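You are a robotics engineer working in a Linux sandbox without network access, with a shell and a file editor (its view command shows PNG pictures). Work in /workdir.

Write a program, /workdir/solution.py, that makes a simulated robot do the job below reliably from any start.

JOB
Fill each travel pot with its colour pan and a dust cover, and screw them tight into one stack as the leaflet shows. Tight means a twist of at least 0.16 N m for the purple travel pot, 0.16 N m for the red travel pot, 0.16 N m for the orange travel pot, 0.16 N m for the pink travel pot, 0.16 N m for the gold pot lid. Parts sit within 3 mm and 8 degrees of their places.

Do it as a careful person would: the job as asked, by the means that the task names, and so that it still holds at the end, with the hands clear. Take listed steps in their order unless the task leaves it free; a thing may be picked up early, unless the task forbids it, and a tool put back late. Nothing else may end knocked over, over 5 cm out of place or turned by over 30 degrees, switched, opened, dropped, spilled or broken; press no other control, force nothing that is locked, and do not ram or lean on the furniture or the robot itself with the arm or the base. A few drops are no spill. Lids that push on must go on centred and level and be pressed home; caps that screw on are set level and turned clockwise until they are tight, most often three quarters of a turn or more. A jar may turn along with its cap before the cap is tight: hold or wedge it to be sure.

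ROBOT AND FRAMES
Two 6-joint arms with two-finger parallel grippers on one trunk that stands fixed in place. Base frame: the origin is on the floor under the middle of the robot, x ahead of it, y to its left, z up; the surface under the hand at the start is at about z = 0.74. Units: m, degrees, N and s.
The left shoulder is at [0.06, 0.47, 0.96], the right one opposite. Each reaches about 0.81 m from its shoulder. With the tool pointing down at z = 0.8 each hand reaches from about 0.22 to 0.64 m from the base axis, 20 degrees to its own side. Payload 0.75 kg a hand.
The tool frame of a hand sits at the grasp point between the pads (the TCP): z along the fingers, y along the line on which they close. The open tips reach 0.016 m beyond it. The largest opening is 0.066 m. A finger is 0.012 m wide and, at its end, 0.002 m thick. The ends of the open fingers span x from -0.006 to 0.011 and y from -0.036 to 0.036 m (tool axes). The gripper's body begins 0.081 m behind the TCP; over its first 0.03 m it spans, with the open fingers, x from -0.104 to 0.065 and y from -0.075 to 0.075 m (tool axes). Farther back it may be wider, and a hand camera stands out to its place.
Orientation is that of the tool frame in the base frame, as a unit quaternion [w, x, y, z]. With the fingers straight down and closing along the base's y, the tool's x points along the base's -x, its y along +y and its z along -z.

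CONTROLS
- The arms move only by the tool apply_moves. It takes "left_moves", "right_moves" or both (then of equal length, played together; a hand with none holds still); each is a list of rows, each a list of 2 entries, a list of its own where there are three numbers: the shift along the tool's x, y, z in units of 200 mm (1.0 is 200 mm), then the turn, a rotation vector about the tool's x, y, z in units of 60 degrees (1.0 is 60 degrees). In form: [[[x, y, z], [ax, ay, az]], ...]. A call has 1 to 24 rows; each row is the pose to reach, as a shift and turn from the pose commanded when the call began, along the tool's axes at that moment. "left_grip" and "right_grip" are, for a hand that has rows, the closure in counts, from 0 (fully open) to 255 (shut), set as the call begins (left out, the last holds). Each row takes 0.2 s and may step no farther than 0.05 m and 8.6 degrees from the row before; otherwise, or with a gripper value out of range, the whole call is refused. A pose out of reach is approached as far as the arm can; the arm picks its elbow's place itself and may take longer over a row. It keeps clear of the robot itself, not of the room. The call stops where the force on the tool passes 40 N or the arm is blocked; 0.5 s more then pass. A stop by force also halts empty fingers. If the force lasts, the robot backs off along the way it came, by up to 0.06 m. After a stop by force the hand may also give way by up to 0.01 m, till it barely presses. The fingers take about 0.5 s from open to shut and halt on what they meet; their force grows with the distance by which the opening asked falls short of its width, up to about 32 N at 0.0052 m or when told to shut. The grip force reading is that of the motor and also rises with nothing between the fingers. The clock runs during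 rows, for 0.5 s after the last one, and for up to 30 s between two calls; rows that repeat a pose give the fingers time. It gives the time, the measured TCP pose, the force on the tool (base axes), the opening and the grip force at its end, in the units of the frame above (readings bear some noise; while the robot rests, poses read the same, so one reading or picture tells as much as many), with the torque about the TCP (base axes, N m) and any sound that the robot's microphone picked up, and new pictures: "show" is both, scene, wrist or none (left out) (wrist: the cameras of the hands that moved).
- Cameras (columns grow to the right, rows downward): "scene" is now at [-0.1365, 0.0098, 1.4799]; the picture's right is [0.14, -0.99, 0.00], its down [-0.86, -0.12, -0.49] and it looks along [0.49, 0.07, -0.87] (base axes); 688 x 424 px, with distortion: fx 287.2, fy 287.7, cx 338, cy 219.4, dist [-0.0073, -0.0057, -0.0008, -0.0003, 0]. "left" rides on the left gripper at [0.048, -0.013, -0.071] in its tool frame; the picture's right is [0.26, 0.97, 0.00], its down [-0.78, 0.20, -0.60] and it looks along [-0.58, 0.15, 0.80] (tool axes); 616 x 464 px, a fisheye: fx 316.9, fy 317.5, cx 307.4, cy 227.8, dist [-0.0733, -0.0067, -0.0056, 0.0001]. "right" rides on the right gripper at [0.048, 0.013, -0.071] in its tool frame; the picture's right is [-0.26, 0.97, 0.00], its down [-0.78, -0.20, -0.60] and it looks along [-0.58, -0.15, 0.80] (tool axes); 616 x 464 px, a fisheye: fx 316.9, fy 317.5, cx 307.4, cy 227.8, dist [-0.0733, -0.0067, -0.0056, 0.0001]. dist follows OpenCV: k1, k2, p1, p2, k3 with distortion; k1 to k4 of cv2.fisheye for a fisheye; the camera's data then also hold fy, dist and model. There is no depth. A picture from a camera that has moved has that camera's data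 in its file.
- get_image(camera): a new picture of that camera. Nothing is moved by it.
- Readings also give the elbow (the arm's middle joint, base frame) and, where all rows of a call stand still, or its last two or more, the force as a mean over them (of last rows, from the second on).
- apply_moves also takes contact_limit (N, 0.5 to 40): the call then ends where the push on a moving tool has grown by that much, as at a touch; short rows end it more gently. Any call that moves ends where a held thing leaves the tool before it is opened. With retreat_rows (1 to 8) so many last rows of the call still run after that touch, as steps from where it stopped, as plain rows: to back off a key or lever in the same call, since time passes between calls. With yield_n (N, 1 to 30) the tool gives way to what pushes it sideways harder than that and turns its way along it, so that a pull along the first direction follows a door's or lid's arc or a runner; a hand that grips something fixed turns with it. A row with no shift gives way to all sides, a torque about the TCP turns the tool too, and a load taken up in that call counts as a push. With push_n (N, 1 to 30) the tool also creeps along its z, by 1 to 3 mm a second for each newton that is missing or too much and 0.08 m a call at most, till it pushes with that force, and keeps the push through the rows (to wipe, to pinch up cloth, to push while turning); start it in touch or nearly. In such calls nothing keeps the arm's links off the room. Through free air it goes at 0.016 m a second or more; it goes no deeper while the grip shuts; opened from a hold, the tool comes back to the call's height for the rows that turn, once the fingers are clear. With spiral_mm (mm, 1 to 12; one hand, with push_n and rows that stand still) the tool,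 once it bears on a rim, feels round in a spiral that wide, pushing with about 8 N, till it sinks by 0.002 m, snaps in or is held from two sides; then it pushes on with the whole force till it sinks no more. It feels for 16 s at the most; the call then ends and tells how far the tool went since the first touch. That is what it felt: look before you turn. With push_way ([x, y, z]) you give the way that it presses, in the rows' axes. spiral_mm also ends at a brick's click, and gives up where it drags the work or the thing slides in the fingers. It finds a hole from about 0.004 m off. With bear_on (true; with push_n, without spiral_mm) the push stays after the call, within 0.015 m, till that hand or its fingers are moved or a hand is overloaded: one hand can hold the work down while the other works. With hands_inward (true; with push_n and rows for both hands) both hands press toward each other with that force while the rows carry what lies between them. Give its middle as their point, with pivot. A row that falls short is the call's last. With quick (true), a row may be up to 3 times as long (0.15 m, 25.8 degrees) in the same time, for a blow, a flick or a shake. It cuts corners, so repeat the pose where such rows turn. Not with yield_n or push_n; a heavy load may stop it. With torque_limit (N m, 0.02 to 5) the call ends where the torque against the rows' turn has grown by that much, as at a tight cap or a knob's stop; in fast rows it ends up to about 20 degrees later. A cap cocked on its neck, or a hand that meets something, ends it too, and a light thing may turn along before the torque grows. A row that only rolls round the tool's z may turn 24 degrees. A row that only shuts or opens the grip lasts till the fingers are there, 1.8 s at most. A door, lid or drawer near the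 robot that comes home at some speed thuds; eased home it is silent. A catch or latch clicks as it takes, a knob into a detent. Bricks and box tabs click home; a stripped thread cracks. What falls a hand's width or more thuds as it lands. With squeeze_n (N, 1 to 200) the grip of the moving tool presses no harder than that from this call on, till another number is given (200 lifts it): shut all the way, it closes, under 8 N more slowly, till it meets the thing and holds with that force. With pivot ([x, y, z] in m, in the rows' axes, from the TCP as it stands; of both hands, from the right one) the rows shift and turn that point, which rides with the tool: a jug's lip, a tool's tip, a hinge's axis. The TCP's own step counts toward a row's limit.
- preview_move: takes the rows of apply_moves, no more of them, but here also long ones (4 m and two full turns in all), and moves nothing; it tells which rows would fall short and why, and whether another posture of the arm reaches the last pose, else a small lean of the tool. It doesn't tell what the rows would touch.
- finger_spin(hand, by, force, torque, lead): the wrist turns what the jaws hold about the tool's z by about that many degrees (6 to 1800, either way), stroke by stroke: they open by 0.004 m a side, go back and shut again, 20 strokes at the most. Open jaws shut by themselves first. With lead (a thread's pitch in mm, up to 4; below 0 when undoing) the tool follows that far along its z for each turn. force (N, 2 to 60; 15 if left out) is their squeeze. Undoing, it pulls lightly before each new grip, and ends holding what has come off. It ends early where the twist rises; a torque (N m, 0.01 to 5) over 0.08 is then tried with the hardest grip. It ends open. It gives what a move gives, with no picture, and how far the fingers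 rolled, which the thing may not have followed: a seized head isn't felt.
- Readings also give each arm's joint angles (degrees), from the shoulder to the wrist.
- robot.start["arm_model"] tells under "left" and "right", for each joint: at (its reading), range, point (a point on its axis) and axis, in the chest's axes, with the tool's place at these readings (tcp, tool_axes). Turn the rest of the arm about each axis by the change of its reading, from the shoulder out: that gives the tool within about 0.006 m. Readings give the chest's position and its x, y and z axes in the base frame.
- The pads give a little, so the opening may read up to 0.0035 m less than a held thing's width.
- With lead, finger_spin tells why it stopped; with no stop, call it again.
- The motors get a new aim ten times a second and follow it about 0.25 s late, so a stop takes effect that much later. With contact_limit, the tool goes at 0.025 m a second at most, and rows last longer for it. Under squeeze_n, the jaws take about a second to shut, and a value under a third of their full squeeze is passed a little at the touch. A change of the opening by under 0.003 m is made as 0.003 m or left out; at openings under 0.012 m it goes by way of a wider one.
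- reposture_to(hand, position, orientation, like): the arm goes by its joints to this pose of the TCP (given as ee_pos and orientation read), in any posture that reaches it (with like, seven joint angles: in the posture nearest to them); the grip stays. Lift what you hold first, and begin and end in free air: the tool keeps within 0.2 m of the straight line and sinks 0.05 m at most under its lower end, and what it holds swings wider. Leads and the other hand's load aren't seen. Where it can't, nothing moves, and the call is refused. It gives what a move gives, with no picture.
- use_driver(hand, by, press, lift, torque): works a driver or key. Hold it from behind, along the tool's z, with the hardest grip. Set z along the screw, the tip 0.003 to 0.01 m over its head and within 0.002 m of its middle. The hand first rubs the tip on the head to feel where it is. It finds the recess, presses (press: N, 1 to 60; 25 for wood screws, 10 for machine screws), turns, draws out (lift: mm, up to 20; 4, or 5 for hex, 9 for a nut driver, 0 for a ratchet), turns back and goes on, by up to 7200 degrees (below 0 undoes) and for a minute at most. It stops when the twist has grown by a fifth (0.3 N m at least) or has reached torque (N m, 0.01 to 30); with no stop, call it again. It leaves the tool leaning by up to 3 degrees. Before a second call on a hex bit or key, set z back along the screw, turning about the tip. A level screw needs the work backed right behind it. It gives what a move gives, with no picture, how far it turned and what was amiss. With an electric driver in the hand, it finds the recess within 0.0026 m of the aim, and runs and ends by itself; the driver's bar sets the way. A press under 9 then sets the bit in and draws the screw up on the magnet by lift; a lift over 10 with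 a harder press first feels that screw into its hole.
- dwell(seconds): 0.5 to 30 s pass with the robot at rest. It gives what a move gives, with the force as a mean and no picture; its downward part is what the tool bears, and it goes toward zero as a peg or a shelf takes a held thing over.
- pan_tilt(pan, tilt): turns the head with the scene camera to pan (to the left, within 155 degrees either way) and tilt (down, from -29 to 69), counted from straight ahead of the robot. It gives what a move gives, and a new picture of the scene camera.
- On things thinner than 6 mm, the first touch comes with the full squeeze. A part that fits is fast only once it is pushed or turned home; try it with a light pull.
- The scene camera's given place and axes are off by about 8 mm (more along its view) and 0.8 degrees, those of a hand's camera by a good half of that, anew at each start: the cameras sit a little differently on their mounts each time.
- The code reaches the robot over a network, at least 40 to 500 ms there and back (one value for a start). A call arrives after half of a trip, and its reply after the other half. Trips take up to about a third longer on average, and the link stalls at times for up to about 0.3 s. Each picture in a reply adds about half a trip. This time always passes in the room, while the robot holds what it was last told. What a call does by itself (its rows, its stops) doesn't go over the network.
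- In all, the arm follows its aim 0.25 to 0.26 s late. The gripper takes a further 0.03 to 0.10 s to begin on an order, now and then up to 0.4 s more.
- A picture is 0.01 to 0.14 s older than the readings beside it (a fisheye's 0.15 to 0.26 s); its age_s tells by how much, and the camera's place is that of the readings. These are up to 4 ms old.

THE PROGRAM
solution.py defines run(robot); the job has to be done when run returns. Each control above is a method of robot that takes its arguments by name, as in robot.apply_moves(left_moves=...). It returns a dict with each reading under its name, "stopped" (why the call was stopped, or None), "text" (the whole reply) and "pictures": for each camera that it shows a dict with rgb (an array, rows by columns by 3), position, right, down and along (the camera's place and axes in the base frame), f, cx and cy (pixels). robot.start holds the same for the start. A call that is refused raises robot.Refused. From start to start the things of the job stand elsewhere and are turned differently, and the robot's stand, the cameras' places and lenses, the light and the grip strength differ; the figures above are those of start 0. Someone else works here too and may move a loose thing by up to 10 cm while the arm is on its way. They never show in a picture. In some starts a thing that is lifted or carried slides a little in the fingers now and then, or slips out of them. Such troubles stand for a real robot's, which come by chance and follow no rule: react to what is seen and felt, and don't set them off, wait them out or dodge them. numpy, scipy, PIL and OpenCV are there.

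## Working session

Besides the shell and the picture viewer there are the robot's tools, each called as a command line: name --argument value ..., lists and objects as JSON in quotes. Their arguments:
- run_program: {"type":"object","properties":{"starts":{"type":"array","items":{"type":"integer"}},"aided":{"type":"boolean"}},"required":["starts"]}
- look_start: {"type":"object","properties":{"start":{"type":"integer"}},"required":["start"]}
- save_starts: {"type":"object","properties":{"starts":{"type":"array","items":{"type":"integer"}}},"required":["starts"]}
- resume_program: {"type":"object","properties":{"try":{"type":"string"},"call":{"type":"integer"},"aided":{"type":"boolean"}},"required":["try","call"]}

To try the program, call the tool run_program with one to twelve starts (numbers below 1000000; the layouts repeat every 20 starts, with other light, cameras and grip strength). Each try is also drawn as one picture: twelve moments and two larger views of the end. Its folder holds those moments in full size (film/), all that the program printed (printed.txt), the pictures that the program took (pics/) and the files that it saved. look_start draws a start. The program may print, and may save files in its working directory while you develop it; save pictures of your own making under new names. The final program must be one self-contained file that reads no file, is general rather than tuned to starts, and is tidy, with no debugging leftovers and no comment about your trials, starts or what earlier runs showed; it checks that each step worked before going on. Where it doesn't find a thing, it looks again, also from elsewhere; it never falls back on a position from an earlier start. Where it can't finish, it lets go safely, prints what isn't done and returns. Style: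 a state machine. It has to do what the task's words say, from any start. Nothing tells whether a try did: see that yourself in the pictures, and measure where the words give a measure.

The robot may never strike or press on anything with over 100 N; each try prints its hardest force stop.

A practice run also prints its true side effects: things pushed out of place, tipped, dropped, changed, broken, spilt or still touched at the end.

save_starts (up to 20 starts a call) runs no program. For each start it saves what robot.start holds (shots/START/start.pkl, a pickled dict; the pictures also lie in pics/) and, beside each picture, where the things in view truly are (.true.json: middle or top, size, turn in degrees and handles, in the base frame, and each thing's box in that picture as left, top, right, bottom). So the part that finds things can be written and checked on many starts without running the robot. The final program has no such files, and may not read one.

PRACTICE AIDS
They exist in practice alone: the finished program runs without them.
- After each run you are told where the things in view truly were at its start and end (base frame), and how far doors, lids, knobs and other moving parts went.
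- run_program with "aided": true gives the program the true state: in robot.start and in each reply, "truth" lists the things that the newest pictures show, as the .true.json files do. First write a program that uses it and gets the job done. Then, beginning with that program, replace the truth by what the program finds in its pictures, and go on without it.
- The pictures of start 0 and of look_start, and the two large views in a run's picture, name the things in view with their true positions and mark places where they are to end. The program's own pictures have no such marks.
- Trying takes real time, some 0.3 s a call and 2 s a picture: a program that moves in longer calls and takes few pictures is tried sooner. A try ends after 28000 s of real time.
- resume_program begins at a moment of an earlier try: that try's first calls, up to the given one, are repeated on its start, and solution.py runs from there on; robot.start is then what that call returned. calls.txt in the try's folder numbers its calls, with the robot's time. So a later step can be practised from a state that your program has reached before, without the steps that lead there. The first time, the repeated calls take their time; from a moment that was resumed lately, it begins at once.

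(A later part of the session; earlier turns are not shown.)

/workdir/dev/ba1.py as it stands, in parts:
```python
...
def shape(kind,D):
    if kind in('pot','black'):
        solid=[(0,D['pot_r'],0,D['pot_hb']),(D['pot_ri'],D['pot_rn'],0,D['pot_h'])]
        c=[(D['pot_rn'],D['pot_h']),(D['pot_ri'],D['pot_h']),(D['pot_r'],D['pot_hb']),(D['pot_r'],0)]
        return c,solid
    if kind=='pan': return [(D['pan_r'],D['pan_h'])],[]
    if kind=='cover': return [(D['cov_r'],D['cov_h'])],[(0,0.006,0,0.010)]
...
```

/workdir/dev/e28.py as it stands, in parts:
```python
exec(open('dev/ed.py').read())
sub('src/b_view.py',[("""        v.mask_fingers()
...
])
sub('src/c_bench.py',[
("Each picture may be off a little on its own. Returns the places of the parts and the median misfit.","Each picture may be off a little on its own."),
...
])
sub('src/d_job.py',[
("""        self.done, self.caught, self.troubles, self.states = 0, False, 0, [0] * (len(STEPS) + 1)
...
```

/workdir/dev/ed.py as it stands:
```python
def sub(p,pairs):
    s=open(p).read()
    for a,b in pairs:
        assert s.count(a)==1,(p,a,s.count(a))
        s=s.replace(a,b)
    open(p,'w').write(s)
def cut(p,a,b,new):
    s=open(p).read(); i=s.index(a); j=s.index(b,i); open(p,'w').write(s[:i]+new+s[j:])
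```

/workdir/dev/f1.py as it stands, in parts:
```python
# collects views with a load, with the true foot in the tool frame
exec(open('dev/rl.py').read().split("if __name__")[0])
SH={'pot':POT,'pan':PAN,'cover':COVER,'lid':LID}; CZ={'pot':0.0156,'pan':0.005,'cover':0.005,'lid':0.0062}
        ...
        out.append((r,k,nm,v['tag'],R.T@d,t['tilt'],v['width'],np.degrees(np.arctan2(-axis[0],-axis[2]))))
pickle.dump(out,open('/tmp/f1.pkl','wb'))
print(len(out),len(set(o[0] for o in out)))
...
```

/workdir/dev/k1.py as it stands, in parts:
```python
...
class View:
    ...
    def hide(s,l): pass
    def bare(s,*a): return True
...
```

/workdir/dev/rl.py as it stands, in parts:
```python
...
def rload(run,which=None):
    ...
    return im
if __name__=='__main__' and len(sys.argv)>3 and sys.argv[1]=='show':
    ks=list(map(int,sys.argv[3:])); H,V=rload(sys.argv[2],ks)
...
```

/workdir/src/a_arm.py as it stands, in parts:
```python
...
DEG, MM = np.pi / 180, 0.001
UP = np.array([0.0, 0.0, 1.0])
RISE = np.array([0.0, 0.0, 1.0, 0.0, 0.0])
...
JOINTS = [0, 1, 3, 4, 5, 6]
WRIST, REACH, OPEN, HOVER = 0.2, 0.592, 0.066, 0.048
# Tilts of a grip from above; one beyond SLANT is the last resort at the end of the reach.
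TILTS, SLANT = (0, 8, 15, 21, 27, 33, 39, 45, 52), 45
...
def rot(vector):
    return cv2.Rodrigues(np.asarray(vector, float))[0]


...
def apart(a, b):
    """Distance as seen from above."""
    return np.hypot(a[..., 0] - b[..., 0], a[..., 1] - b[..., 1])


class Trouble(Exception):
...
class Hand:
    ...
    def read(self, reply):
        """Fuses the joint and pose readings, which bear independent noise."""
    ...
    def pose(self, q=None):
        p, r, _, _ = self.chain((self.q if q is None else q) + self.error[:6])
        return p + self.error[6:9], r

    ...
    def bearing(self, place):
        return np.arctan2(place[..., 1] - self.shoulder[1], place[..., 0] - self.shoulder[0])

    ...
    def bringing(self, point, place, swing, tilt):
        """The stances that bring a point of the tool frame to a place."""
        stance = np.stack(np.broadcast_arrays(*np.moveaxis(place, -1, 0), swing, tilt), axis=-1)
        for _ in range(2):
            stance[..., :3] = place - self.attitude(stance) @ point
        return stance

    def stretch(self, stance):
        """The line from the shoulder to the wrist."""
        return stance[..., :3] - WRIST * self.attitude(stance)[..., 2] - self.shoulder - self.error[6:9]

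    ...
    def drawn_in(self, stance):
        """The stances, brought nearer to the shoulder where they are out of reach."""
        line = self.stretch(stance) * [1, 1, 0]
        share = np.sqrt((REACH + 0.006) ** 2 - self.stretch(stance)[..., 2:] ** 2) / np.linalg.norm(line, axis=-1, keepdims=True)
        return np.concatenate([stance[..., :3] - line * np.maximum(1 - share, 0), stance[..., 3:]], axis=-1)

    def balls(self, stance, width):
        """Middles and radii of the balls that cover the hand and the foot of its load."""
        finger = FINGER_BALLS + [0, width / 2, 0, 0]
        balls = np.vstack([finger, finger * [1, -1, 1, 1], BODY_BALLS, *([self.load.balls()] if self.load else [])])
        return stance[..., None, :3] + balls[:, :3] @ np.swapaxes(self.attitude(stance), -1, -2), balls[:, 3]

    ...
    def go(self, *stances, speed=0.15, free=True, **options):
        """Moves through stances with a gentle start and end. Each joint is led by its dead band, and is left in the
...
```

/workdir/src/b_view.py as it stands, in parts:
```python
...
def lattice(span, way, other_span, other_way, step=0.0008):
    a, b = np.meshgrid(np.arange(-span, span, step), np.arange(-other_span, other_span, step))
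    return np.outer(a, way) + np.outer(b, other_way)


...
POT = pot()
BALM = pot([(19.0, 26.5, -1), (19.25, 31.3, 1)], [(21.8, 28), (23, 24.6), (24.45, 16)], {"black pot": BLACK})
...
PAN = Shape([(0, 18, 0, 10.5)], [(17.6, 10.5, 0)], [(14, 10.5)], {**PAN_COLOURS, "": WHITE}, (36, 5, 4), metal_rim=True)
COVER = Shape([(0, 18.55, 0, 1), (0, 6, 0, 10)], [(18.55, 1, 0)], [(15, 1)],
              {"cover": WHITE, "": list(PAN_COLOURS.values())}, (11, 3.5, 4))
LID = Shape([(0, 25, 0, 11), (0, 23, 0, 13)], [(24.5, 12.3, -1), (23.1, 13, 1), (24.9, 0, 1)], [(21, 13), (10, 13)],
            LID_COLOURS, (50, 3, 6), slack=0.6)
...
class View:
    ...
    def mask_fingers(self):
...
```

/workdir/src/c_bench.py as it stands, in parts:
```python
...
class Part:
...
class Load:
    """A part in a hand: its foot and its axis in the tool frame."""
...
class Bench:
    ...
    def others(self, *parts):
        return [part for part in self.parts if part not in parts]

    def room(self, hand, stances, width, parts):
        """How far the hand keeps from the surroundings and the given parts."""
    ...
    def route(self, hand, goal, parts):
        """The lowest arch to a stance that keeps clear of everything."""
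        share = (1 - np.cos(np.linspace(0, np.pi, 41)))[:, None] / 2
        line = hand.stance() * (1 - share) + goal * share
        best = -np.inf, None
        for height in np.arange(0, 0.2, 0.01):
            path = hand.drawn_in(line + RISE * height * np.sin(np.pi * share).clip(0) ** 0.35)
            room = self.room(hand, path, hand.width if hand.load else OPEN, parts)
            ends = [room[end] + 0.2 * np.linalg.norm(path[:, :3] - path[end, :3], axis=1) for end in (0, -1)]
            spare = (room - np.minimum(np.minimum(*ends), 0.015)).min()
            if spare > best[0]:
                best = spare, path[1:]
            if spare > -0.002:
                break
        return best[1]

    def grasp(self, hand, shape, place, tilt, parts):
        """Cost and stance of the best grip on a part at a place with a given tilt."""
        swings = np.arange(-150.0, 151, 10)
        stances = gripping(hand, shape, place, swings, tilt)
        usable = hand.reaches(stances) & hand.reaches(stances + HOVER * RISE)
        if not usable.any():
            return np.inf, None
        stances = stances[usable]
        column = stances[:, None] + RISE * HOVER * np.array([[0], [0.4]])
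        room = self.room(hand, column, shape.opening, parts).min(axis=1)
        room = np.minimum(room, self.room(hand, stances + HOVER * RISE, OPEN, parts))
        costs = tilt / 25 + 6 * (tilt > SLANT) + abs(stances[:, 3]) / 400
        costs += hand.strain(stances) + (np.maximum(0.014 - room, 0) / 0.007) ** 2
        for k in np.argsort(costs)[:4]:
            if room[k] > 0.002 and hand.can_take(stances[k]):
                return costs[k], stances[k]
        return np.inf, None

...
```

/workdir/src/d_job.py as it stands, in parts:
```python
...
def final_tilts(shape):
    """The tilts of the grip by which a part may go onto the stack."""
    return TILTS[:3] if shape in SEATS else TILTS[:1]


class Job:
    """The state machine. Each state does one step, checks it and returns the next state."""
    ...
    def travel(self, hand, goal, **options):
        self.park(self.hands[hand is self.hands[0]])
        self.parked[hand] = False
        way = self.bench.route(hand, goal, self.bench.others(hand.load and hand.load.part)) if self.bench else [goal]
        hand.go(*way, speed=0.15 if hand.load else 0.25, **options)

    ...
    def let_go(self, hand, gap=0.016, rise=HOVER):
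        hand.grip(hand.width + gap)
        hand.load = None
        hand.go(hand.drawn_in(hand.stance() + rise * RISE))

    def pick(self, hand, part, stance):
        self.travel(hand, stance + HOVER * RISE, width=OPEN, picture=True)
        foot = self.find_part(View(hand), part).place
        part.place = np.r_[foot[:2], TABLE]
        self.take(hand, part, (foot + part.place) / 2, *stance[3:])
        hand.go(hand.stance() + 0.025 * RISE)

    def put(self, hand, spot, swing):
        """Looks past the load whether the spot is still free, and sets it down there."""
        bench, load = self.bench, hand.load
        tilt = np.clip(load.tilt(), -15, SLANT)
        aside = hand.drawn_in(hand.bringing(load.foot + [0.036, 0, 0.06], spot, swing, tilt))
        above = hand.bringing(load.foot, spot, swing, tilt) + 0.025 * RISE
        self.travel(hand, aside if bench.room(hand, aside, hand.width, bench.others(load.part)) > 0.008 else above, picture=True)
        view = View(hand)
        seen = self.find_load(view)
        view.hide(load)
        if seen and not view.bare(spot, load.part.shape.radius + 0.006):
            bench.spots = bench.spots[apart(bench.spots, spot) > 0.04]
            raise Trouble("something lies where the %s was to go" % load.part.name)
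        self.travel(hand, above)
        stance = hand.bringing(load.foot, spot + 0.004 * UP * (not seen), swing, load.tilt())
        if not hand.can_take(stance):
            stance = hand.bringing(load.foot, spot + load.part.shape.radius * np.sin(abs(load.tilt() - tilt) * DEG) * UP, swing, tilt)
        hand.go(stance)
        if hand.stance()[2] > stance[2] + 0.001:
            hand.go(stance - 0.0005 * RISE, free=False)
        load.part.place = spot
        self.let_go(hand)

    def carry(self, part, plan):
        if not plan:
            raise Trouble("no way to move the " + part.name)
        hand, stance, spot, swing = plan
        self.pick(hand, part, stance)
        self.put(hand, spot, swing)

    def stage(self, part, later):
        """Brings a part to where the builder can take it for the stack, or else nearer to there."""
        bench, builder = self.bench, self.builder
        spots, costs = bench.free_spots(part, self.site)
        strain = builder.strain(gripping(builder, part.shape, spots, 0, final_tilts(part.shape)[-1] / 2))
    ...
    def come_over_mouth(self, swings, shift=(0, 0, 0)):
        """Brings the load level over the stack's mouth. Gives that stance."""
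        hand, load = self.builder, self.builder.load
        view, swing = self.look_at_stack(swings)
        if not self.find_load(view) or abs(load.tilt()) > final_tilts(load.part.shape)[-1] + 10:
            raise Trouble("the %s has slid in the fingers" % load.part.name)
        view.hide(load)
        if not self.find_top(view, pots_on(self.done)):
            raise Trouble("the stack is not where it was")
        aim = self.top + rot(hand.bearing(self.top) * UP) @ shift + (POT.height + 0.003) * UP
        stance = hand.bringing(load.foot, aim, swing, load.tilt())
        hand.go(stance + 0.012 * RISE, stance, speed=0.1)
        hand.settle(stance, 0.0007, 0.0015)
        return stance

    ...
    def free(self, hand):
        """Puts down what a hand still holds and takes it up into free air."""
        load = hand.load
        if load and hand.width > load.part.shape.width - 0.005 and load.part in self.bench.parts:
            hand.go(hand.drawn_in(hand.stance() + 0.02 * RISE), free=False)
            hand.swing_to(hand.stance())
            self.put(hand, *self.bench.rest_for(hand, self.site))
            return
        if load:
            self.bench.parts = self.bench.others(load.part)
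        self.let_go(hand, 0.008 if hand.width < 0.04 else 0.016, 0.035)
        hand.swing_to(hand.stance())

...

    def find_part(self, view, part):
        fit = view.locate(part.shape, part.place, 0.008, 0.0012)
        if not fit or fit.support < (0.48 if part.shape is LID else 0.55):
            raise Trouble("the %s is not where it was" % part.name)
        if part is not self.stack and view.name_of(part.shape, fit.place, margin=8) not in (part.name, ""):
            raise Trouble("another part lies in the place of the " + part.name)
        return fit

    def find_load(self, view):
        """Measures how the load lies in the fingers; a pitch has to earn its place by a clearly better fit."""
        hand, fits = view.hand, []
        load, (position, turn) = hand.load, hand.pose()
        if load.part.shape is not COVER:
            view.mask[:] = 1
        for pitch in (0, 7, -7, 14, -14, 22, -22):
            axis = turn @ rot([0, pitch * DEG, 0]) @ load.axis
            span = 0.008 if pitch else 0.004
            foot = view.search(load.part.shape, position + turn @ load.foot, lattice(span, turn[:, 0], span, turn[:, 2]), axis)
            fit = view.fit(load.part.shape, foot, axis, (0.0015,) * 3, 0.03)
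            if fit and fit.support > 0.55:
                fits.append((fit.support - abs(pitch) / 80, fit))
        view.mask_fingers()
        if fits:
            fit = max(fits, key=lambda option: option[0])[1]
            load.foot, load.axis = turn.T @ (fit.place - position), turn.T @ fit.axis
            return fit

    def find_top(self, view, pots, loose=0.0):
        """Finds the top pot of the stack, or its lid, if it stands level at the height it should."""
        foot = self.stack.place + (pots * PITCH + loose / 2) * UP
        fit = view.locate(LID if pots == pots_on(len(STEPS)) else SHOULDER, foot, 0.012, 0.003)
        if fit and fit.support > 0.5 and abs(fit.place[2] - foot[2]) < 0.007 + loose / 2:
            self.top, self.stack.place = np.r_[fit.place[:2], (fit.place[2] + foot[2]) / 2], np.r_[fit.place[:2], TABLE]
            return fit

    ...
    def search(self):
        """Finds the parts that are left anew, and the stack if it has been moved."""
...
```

```bash
cd /workdir; python3 - <<'E'
exec(open('dev/ed.py').read())
sub('src/a_arm.py',[
("""    def balls(self, stance, width):""",'''    def bent(self, stance):
        """The stances, with less tilt where the hand would line up with the forearm, so that the wrist never flips."""
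        line = self.stretch(stance)
        length = np.linalg.norm(line, axis=-1)
        lean = np.arccos(-line[..., 2] / length) - np.arccos(np.minimum(length / ARM, 1)) - 8 * DEG
        outward = np.cos(self.bearing(stance) + stance[..., 3] * DEG - self.bearing(self.shoulder + line))
        most = np.arctan2(np.sin(lean), np.cos(lean) * outward) / DEG
        return np.concatenate([stance[..., :4], np.minimum(stance[..., 4], most)[..., None]], axis=-1)

    def balls(self, stance, width):'''),
("WRIST, REACH, OPEN, HOVER = 0.2, 0.592, 0.066, 0.048","ARM, WRIST, REACH, OPEN, HOVER = 0.606, 0.2, 0.592, 0.066, 0.048"),
])
sub('src/c_bench.py',[
("""            path = hand.drawn_in(line + RISE * height * np.sin(np.pi * share).clip(0) ** 0.35)
""","""            path = line + RISE * height * np.sin(np.pi * share).clip(0) ** 0.35
            path = hand.drawn_in(np.vstack([path[0], hand.bent(path[1:-1]), path[-1]]))
"""),
("6 * (tilt > SLANT)","20 * (tilt > SLANT)"),
])
cut('src/d_job.py',"        hand.go(hand.stance() + 0.025 * RISE)\n\n    def put(","        stance = hand.bringing(load.foot, spot + 0.004",'''        width = hand.width
        hand.go(hand.stance() + 0.025 * RISE)
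        if hand.width < width - 0.001:
            hand.go(hand.stance() - 0.01 * RISE, free=False)
            self.let_go(hand)
            raise Trouble("the %s has slid to the fingertips" % part.name)

    def put(self, hand, spot, swing):
        load = hand.load
        tilt = np.clip(load.tilt(), -15, SLANT)
        self.travel(hand, hand.bringing(load.foot, spot, swing, tilt) + 0.025 * RISE, picture=True)
        seen = self.find_load(View(hand))
''')
sub('src/d_job.py',[
("""        self.pick(hand, part, stance)
        self.put(hand, spot, swing)
""","""        self.pick(hand, part, stance)
        if self.taken(hand, spot, swing):
            self.bench.spots = self.bench.spots[apart(self.bench.spots, spot) > 0.03]
            self.put(hand, part.place, stance[3])
            raise Trouble("something lies where the %s was to go" % part.name)
        self.put(hand, spot, swing)
"""),
("""    def find_part(self, view, part):""",'''    def taken(self, hand, spot, swing):
        """Looks past the load whether something has been moved onto the spot where it is to go."""
        load = hand.load
        stance = hand.drawn_in(hand.bringing(load.foot + [0.036, 0, 0.06], spot, swing, min(load.tilt(), SLANT)))
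        if self.bench.room(hand, stance, hand.width, self.bench.others(load.part)) < 0.008:
            return False
        self.travel(hand, stance, picture=True)
        view = View(hand)
        seen = self.find_load(view)
        view.hide(load)
        return seen and not view.bare(spot, load.part.shape.radius + 0.006)

    def find_part(self, view, part):'''),
("""        if not self.find_load(view) or abs(load.tilt()) > final_tilts(load.part.shape)[-1] + 10:
""","""        if (not self.find_load(view) or abs(load.tilt()) > final_tilts(load.part.shape)[-1] + 10
                or load.foot[2] > 0.028 + load.part.shape.tips):
"""),
("hand.width > load.part.shape.width - 0.005 and","hand.width > 0.6 * load.part.shape.width and"),
])
cut('src/d_job.py',"    def find_load(self, view):","        view.mask_fingers()\n        if fits:",'''    def find_load(self, view):
        """Measures how the load lies in the fingers; a pitch or a long drop has to earn its place by a clearly better fit."""
        hand, fits = view.hand, []
        load, (position, turn) = hand.load, hand.pose()
        if load.part.shape is not COVER:
            view.mask[:] = 1
        guesses = [(pitch, 0) for pitch in (0, 7, -7, 14, -14, 22, -22)] + [(0, 0.017)] * (load.part.shape in (POT, BALM))
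        for pitch, drop in guesses:
            axis = turn @ rot([0, pitch * DEG, 0]) @ load.axis
            span = 0.008 if pitch or drop else 0.004
            foot = position + turn @ load.foot - drop * UP
            foot = view.search(load.part.shape, foot, lattice(span, turn[:, 0], span, turn[:, 2]), axis)
            fit = view.fit(load.part.shape, foot, axis, (0.0015,) * 3, 0.03)
            if fit and fit.support > 0.55:
                fits.append((fit.support - abs(pitch) / 80 - 5 * drop, fit))
''')
E
cat > dev/f3.py <<'E'
exec(open('dev/rl.py').read().split("if __name__")[0])
old={}; exec(open('src_v7/d_job.py').read(),dict(globals()),old)
src=open('src_v7/d_job.py').read(); import textwrap
exec(textwrap.dedent(src[src.index('    def find_load'):src.index('    def find_top')]).replace('def find_load','def old_find'))
O=pickle.load(open('/tmp/f1.pkl','rb')); a=int(sys.argv[1]); n=0
SH={'pot':POT,'pan':PAN,'cover':COVER,'lid':LID}
for r in sorted(set(o[0] for o in O))[a::2]:
    ks=[o[1] for o in O if o[0]==r and 'pot' in o[2]]
    H,V=rload(r+'/',ks)
    for k,v in V.items():
        nm,foot,axis=v.log['load']; h=v.hand; h.q=v.q; res=[]
        for f in (old_find,Job.find_load):
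            L=Load.__new__(Load); L.hand=h; L.part=Part(nm,BALM if 'black' in nm else POT,None); L.foot,L.axis=foot.copy(),axis.copy(); h.load=L
            fit=f(None,v); res.append((fit and round(fit.support,2),(1000*(L.foot-foot)).round(1),round(L.tilt())))
        n+=1
        if np.abs(res[0][1]-res[1][1]).max()>0.3: print(r,k,nm,v.tag,'old',res[0],'new',res[1],flush=True)
print(n,'views')
E
(python3 dev/f3.py 0 > /tmp/a.txt 2>&1 &  python3 dev/f3.py 1 > /tmp/b.txt 2>&1; wait); cat /tmp/a.txt /tmp/b.txt | sed 's/np.float64//g' | cut -c1-200
```

```text
028_start209 17 black pot put old (None, array([0., 0., 0.]), 0) new ((0.79), array([ 0.4, -0.1, 23.3]), 0)
034_start319 13 black pot put old ((0.7), array([ 0.2, -0.5,  7.8]), 6) new ((0.85), array([-0.3, -0.5,  7.3]), 0)
044_start449 39 black pot put old ((0.56), array([-8.5, -0. , -7.6]), 42) new ((0.9), array([ 7. ,  0.6, 18.9]), 21)
226 views
214 views
```

```bash
cd /workdir; ls; cat mk.sh; wc -l src/*; md5sum solution*.py; ls dev
```

```text
dev
mk.sh
pics
runs
shots
solution.py
solution_v7.py
src
src_v0
src_v1
src_v2
src_v3
src_v4
src_v5
src_v6
src_v7
start0
view
#!/bin/sh
cd /workdir; cat src/a_*.py src/b_*.py src/c_*.py src/d_*.py "$@" > solution.py; python3 -c "import ast;ast.parse(open('solution.py').read())"; wc -l solution.py
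  316 src/a_arm.py
  334 src/b_view.py
  220 src/c_bench.py
  599 src/d_job.py
 1469 total
eb52ce2b5d3525d16ab151bd5dd8f694  solution.py
8911f50ff5356495440b05736109e94c  solution_v7.py
a1.py
a10.py
a11.py
a12.py
a13.py
a14.py
a15.py
a16.py
a2.py
a9.py
a9b.py
ba1.pkl
ba1.py
ba2.pkl
ba2.py
ba3.py
base.py
c1.py
c2.py
c3.py
c4.py
cache_023_start10.pkl
cache_023_start11.pkl
cache_023_start12.pkl
cache_023_start13.pkl
cache_023_start14.pkl
cache_023_start15.pkl
cache_023_start6.pkl
cache_023_start8.pkl
cache_024_start0.pkl
cache_024_start1.pkl
cache_024_start16.pkl
cache_024_start17.pkl
cache_024_start18.pkl
cache_024_start19.pkl
cache_024_start2.pkl
cache_024_start3.pkl
cache_024_start4.pkl
cache_024_start5.pkl
cache_024_start7.pkl
cache_024_start9.pkl
cache_025_start3.pkl
cache_041_start81011.pkl
cam.py
col0.pkl
col1.pkl
d1.py
d2.pkl
d2.py
d3.py
d4.py
d5.py
d6.py
d7.py
d8.py
d9.py
e1.py
e10.py
e11.py
e12.py
e13.py
e14.py
e2.py
e26.py
e27.py
e28.py
e3.py
e4.py
e5.py
e6.py
e7.py
e8.py
e9.py
e_body.py
ed.py
ev.py
ev10.py
ev2.py
ev3.py
ev4.py
ev5.py
ev6.py
ev7.py
ev8.py
ev9.py
evl.py
f1.py
f2.py
f3.py
fing.pkl
fing.py
fp.py
hook.py
hyst.pkl
inj1.py
inj2.py
inj3.py
inj4.py
k1.py
kin.py
l1.py
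l2.py
lag.py
lag2.py
lag3.py
lay.py
layouts.pkl
leaf.py
m1.py
off.py
off_020_start1.npy
off_020_start2.npy
off_020_start6.npy
off_020_start8.npy
off_022_start10.npy
off_022_start14.npy
off_022_start6.npy
off_022_start8.npy
off_023_start10.npy
off_023_start11.npy
off_023_start12.npy
off_023_start13.npy
off_023_start14.npy
off_023_start15.npy
off_023_start6.npy
off_023_start8.npy
off_024_start0.npy
off_024_start1.npy
off_024_start16.npy
off_024_start17.npy
off_024_start18.npy
off_024_start19.npy
off_024_start2.npy
off_024_start3.npy
off_024_start4.npy
off_024_start5.npy
off_024_start7.npy
off_024_start9.npy
off_025_start0.npy
off_025_start16.npy
off_025_start18.npy
off_025_start3.npy
off_026_start0.npy
off_026_start16.npy
off_026_start18.npy
off_026_start3.npy
off_027_start126.npy
off_027_start128.npy
off_027_start130.npy
off_027_start131.npy
off_027_start132.npy
off_027_start133.npy
off_027_start134.npy
off_027_start135.npy
off_028_start200.npy
off_028_start201.npy
off_028_start203.npy
off_028_start204.npy
off_028_start205.npy
off_028_start207.npy
off_028_start209.npy
off_028_start216.npy
off_028_start217.npy
off_028_start218.npy
off_028_start219.npy
off_034_start379.npy
off_036_start407.npy
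overview.py
p1.py
p2.py
p3.py
p4.py
p5.py
plot.py
pp.py
q1.py
r1.py
r2.py
res.py
rl.py
sel.py
sheet.py
so.py
so2.py
sum.py
surv.pkl
t1.py
t2.py
t3.py
t4.py
w1.py
w2.py
x1.py
x2.py
x3.py
x4.py
x5.py
x6.py
x7.py
zc.py
```

```bash
cd /workdir; cat src/a_arm.py
```

```text
"""Fills the travel pots and screws them into one stack: one hand builds it, the other holds it while a joint is tightened."""

import cv2
import numpy as np
from scipy import ndimage

DEG, MM = np.pi / 180, 0.001
UP = np.array([0.0, 0.0, 1.0])
RISE = np.array([0.0, 0.0, 1.0, 0.0, 0.0])
TABLE = 0.74
JOINTS = [0, 1, 3, 4, 5, 6]
ARM, WRIST, REACH, OPEN, HOVER = 0.606, 0.2, 0.592, 0.066, 0.048
# Tilts of a grip from above; one beyond SLANT is the last resort at the end of the reach.
TILTS, SLANT = (0, 8, 15, 21, 27, 33, 39, 45, 52), 45

# Balls (x, y, z, radius) that cover a finger, counted from its inner face, and the rest of the hand.
FINGER_BALLS = MM * np.array([[1 + side * x, y, z, radius] for side in (-1, 1) for x, y, z, radius in (
    (3, 1, 14, 2), (4, 3, 7, 3.5), (5, 5, -3, 5.5), (8, 10, -18, 9), (8, 16, -42, 14), (8, 31, -44, 13), (12, 25, -64, 19))])
BODY_BALLS = MM * np.array([[x, y, -97, 17] for x in (-20, 0, 20) for y in (-59, -30, 0, 30, 59)] + [
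    [-83, -6, -108, 22], [-83, 6, -108, 22], [-55, 0, -112, 22], [47, -13, -79, 19], [47, 13, -79, 19], [45, 0, -103, 22],
    [0, 0, -135, 45], [0, 0, -170, 45], [0, 0, -205, 45]])


def rot(vector):
    return cv2.Rodrigues(np.asarray(vector, float))[0]


def rotvec(matrix):
    v = 0.5 * np.array([matrix[2, 1] - matrix[1, 2], matrix[0, 2] - matrix[2, 0], matrix[1, 0] - matrix[0, 1]])
    s, c = np.linalg.norm(v), 0.5 * (np.trace(matrix) - 1)
    if c < -0.99:
        return cv2.Rodrigues(matrix)[0].ravel()
    return v if s < 1e-9 else v * np.arctan2(s, c) / s


def from_quaternion(q):
    v = np.asarray(q[1:], float)
    s = np.linalg.norm(v)
    return rot(v * 2 * np.arctan2(s, q[0]) / max(s, 1e-12))


def to_quaternion(matrix):
    v = rotvec(matrix)
    angle = np.linalg.norm(v)
    return [float(np.cos(angle / 2))] + (v * np.sin(angle / 2) / max(angle, 1e-12)).tolist()


def nearest_rotation(matrix):
    u, _, vt = np.linalg.svd(matrix)
    return u @ vt


def cross(a, b):
    return a[..., [1, 2, 0]] * b[..., [2, 0, 1]] - a[..., [2, 0, 1]] * b[..., [1, 2, 0]]


def unit(vectors):
    return vectors / np.linalg.norm(vectors, axis=-1, keepdims=True)


def apart(a, b):
    """Distance as seen from above."""
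    return np.hypot(a[..., 0] - b[..., 0], a[..., 1] - b[..., 1])


class Trouble(Exception):
    pass


class Hand:
    """One arm. A stance is [x, y, z, swing, tilt]: the true place of the TCP, the turn about the vertical
    counted from the line out of the shoulder, and the outward lean about the closing axis, in degrees."""

    def __init__(self, robot, name):
        self.robot, self.name = robot, name
        start = robot.start
        model = start["arm_model"][name]
        chest = np.array(start["chest position"])
        self.zero = np.array(model["at"])[JOINTS] * DEG
        self.limits = np.array(model["range"])[JOINTS] * DEG
        axes = np.array(model["axis"])[JOINTS]
        self.axes = axes / np.linalg.norm(axes, axis=1, keepdims=True)
        self.points = np.array(model["point"])[JOINTS] + chest
        self.tcp = np.array(model["tcp"]) + chest
        self.tool = nearest_rotation(np.array(model["tool_axes"]).T)
        self.shoulder = self.points[1]
        self.side = np.sign(self.shoulder[1])
        self.error = np.zeros(15)
        self.finger_fit = self.load = None
        self.play = np.zeros((6, 2))
        self.play_cov = np.tile(np.diag([0.15, 0.06]) ** 2 * DEG ** 2, (6, 1, 1))
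        self.read(start)
        self.aim = self.q + self.band(self.q)[0] / 2
        picture, (p, r) = start["pictures"][name], self.pose()
        lens = nearest_rotation(np.array([picture["right"], picture["down"], picture["along"]]).T)
        self.nominal_mount = r.T @ (picture["position"] - p), r.T @ lens

    def chain(self, q):
        turn, shift = np.eye(3), np.zeros(3)
        axes, points = np.empty((6, 3)), np.empty((6, 3))
        for j, angle in enumerate(q - self.zero):
            axes[j], points[j] = turn @ self.axes[j], turn @ self.points[j] + shift
            turn = turn @ rot(self.axes[j] * angle)
            shift = points[j] - turn @ self.points[j]
        return turn @ self.tcp + shift, turn @ self.tool, axes, points

    def solve(self, position, turn, q):
        for _ in range(25):
            p, r, axes, points = self.chain(q)
            miss = np.r_[position - p, 0.2 * rotvec(turn @ r.T)]
            if np.abs(miss).max() < 2e-6:
                return q
            jac = np.hstack([cross(axes, p - points), 0.2 * axes]).T
            step = np.linalg.solve(jac.T @ jac + 1e-7 * np.eye(6), jac.T @ miss)
            q = q + step * min(1.0, 0.35 / np.abs(step).max())
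        raise Trouble("out of reach")

    def read(self, reply):
        """Fuses the joint and pose readings, which bear independent noise."""
        self.reply = reply
        q = np.array(reply[self.name + "_joint angles"])[JOINTS] * DEG
        p, r, axes, points = self.chain(q)
        seen = from_quaternion(reply[self.name + "_orientation"])
        miss = np.r_[(reply[self.name + "_ee_pos"] - p) / 2e-4, rotvec(seen @ r.T) / 2e-3]
        jac = np.hstack([cross(axes, p - points) / 2e-4, axes / 2e-3]).T
        self.q = q + np.linalg.solve(jac.T @ jac + np.eye(6) / 6e-4 ** 2, jac.T @ miss)
        self.width = reply[self.name + "_gripper_width"]

    def pose(self, q=None):
        p, r, _, _ = self.chain((self.q if q is None else q) + self.error[:6])
        return p + self.error[6:9], r

    def mount(self, error=None):
        error = self.error[9:] if error is None else error
        return self.nominal_mount[0] + error[:3], rot(error[3:]) @ self.nominal_mount[1]

    def bearing(self, place):
        return np.arctan2(place[..., 1] - self.shoulder[1], place[..., 0] - self.shoulder[0])

    def attitude(self, stance):
        heading, tilt = self.bearing(stance) + stance[..., 3] * DEG, stance[..., 4:] * DEG
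        out = np.stack([np.cos(heading), np.sin(heading), 0 * heading], axis=-1)
        return np.stack([-np.cos(tilt) * out - np.sin(tilt) * UP, cross(UP, out), np.sin(tilt) * out - np.cos(tilt) * UP], axis=-1)

    def bringing(self, point, place, swing, tilt):
        """The stances that bring a point of the tool frame to a place."""
        stance = np.stack(np.broadcast_arrays(*np.moveaxis(place, -1, 0), swing, tilt), axis=-1)
        for _ in range(2):
            stance[..., :3] = place - self.attitude(stance) @ point
        return stance

    def stretch(self, stance):
        """The line from the shoulder to the wrist."""
        return stance[..., :3] - WRIST * self.attitude(stance)[..., 2] - self.shoulder - self.error[6:9]

    def reaches(self, stance):
        return np.linalg.norm(self.stretch(stance), axis=-1) < REACH

    def strain(self, stance):
        """A cost for a nearly straight arm, which places the hand poorly."""
        return (np.maximum(np.linalg.norm(self.stretch(stance), axis=-1) - 0.555, 0) / 0.0125) ** 2

    def drawn_in(self, stance):
        """The stances, brought nearer to the shoulder where they are out of reach."""
        line = self.stretch(stance) * [1, 1, 0]
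        share = np.sqrt((REACH + 0.006) ** 2 - self.stretch(stance)[..., 2:] ** 2) / np.linalg.norm(line, axis=-1, keepdims=True)
        return np.concatenate([stance[..., :3] - line * np.maximum(1 - share, 0), stance[..., 3:]], axis=-1)

    def bent(self, stance):
        """The stances, with less tilt where the hand would line up with the forearm, so that the wrist never flips."""
        line = self.stretch(stance)
        length = np.linalg.norm(line, axis=-1)
        lean = np.arccos(-line[..., 2] / length) - np.arccos(np.minimum(length / ARM, 1)) - 8 * DEG
        outward = np.cos(self.bearing(stance) + stance[..., 3] * DEG - self.bearing(self.shoulder + line))
        most = np.arctan2(np.sin(lean), np.cos(lean) * outward) / DEG
        return np.concatenate([stance[..., :4], np.minimum(stance[..., 4], most)[..., None]], axis=-1)

    def balls(self, stance, width):
        """Middles and radii of the balls that cover the hand and the foot of its load."""
        finger = FINGER_BALLS + [0, width / 2, 0, 0]
        balls = np.vstack([finger, finger * [1, -1, 1, 1], BODY_BALLS, *([self.load.balls()] if self.load else [])])
        return stance[..., None, :3] + balls[:, :3] @ np.swapaxes(self.attitude(stance), -1, -2), balls[:, 3]

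    def stance(self):
        p, r = self.pose()
        swing = (np.arctan2(-r[0, 1], r[1, 1]) - self.bearing(p)) / DEG
        expected = self.side * self.q[5] / DEG
        swing = expected + (swing - expected + 180) % 360 - 180
        return np.r_[p, swing, np.arctan2(-r[2, 0], -r[2, 2]) / DEG]

    def joints(self, stance, near=None, spare=0.3 * DEG):
        if near is None:
            out = np.clip((np.linalg.norm(self.stretch(stance)) - 0.33) / 0.25, 0, 1)
            near = DEG * np.array([-self.side * self.bearing(stance) / DEG, 60 * out - 20, 130 - 60 * out, 0,
                                   70 - stance[4] - 25 * (stance[4] > 60), self.side * stance[3]])
        q = self.solve(stance[:3] - self.error[6:9], self.attitude(stance), near + self.error[:6]) - self.error[:6]
        if (q < self.limits[:, 0] + spare).any() or (q > self.limits[:, 1] - spare).any():
            raise Trouble("a joint is at its end")
        return q

    def can_take(self, stance):
        """Whether the joints allow a stance, with the wrist well bent and clear of the robot's front."""
        spare, bend = (0.5, 8) if SLANT < stance[4] < 60 else (2.5, 14)
        try:
            q = self.joints(stance, spare=spare * DEG)
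        except Trouble:
            return False
        wrist = self.chain(q)[3][4]
        return np.sign(60 - stance[4]) * q[4] > bend * DEG and abs(q[3]) < 80 * DEG and wrist[0] + 0.6 * (wrist[2] - 0.82) > 0.225

    def band(self, q):
        """Middle and half width of the dead band of each joint (aim minus angle); both grow with its load."""
        p, r, axes, points = self.chain(q)
        masses = np.array([1.4, 1.0, 1.1])
        centres = np.array([(points[1] + points[2]) / 2, (points[2] + points[4]) / 2, p - 0.125 * r[:, 2]])
        load = [masses[k:] @ cross(centres[k:] - points[j], -UP) @ axes[j] for k, j in enumerate((1, 2, 4))]
        middle = np.array([0, -1.12 * load[0], -0.9 * load[1], 0, -1.0 * load[2], 0])
        half = np.array([0.18, 0.12 + 0.72 * abs(load[0]), abs(load[1]), 0.17, 0.26, 0.18])
        return middle * DEG + self.play[:, 0], half * DEG + self.play[:, 1]

    def learn_play(self, miss, way):
        for j in np.flatnonzero(way * (abs(miss) < 1.0 * DEG)):
            self.play_cov[j] += np.diag([0.015, 0.004]) ** 2 * DEG ** 2
            row = np.array([1.0, way[j]])
            gain = self.play_cov[j] @ row / (row @ self.play_cov[j] @ row + (0.12 * DEG) ** 2)
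            self.play[j] += gain * miss[j]
            self.play_cov[j] -= np.outer(gain, row @ self.play_cov[j])

    def resume(self, reply, aim):
        self.read(reply)
        self.aim = aim
        if reply["stopped"] or "out of reach" in reply["text"]:
            self.aim = self.q.copy()
            self.play_cov[:, 0, 0] += (0.2 * DEG) ** 2
            raise Trouble(reply["stopped"] or "out of reach")

    def send(self, aims, width=None, picture=False):
        """Plays joint aims as rows, in as many calls as they need."""
        poses, steps = [self.chain(self.aim)[:2]], [self.aim]
        for aim in aims:
            (p0, r0), (p1, r1), last = poses[-1], self.chain(aim)[:2], steps[-1]
            count = int(max(np.linalg.norm(p1 - p0) / 0.045, np.linalg.norm(rotvec(r0.T @ r1)) / (8.0 * DEG))) + 1
            for k in range(1, count + 1):
                steps.append(last + (aim - last) * k / count)
                poses.append(self.chain(steps[-1])[:2])
        options = {} if width is None else {self.name + "_grip": round(255 * (1 - min(width / OPEN, 1)))}
        for batch in np.array_split(np.arange(1, len(steps)), (len(steps) + 22) // 24):
            p0, r0 = poses[batch[0] - 1]
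            options[self.name + "_moves"] = [[(r0.T @ (p - p0) / 0.2).tolist(), (rotvec(r0.T @ r) / (60 * DEG)).tolist()]
                                             for p, r in poses[batch[0]:batch[-1] + 1]]
            if picture and batch[-1] == len(steps) - 1:
                options["show"] = "wrist"
            self.resume(self.robot.apply_moves(**options), steps[batch[-1]])

    def grip(self, width, picture=False):
        self.send([self.aim], width, picture)

    def holds(self, width):
        return -0.004 < self.width - width < 0.002

    def go(self, *stances, speed=0.15, free=True, **options):
        """Moves through stances with a gentle start and end. Each joint is led by its dead band, and is left in the
        middle of the band."""
        way_points = np.vstack([self.stance(), *stances])
        steps = np.diff(way_points, axis=0)
        shifts, turns = np.linalg.norm(steps[:, :3], axis=1), np.linalg.norm(steps[:, 3:], axis=1)
        lengths = np.r_[0, np.cumsum(np.maximum(shifts, turns * speed / 36))]
        count = int(np.ceil(max(lengths[-1] / speed * 7, 16 * np.sqrt(lengths[-1]), 1)))
        begin, q, at, way, aims = self.q, self.q, self.q, np.zeros(6), []
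        for t in np.arange(1, count + 1) / count:
            q = self.joints(np.array([np.interp(lengths[-1] * t * t * (3 - 2 * t), lengths, c) for c in way_points.T]), q)
            middle, half = self.band(q)
            moves = np.abs(q - at) > 0.025 * DEG
            way, at = np.where(moves, np.sign(q - at), way), np.where(moves, q, at)
            aims.append(at + middle + way * half)
        self.send(aims + aims[-1:] * 2 + [at + middle], **options)
        if free:
            self.learn_play(at - self.q, way * (np.abs(self.q - begin) > 0.6 * DEG))

    def press(self, depth):
        """Bears straight down, as hard as the soft joints do at that depth below what is touched."""
        p, _, axes, points = self.chain(self.q)
        lever = cross(axes, p - points)[:, 2] * [0, 1, 1, 0, 0, 0]
        middle, half = self.band(self.q)
        aim = self.q + middle - lever * depth / (lever @ lever) - np.sign(lever * depth) * half * [0, 1, 0, 0, 0, 0]
        self.send([aim] * 2)

    def roll(self, angle, step=23):
        """Turns the last joint alone, clockwise as seen from above. Gives the degrees by which it stays behind."""
        count, way = int(np.ceil(abs(angle) / step)), np.sign(self.axes[5] @ self.tool[:, 2])
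        rows = [[[0, 0, 0], [0, 0, float(angle / 60 * min(k / count, 1))]] for k in range(1, count + 2)]
        self.resume(self.robot.apply_moves(**{self.name + "_moves": rows}), self.aim + way * angle * DEG * np.eye(6)[5])
        return way * (self.aim - self.q)[5] / DEG

    def settle(self, stance, sideways, upward, tries=5):
        """Goes to a stance and corrects until it is met."""
        for _ in range(tries):
            miss = self.pose()[0] - stance[:3]
            if np.linalg.norm(miss[:2]) < sideways and abs(miss[2]) < upward:
                return
            self.go(stance)

    def way_out(self, stance):
        """Stances that lead a level hand back from what it holds, upward, and then toward its own side."""
        way = [stance + np.r_[rise * UP - back * self.attitude(stance)[:, 2], 0, 0] for back, rise in (
            (0, 0), (0.022, 0), (0.045, 0), (0.065, 0.025), (0.085, 0.05), (0.085, 0.11))]
        way[-1][:3] = self.shoulder + rot(self.side * 20 * DEG * UP) @ (way[-1][:3] - self.shoulder)
        return np.array(way)

    def swing_to(self, stance):
        """A free move by the joints, which also makes the commanded pose known exactly."""
        q = self.joints(stance)
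        aim = q + self.band(q)[0]
        p, r, _, _ = self.chain(aim)
        self.resume(self.robot.reposture_to(hand=self.name, position=p.tolist(), orientation=to_quaternion(r),
                                            like=np.insert(aim / DEG, 2, 0.0).tolist()), aim)
```

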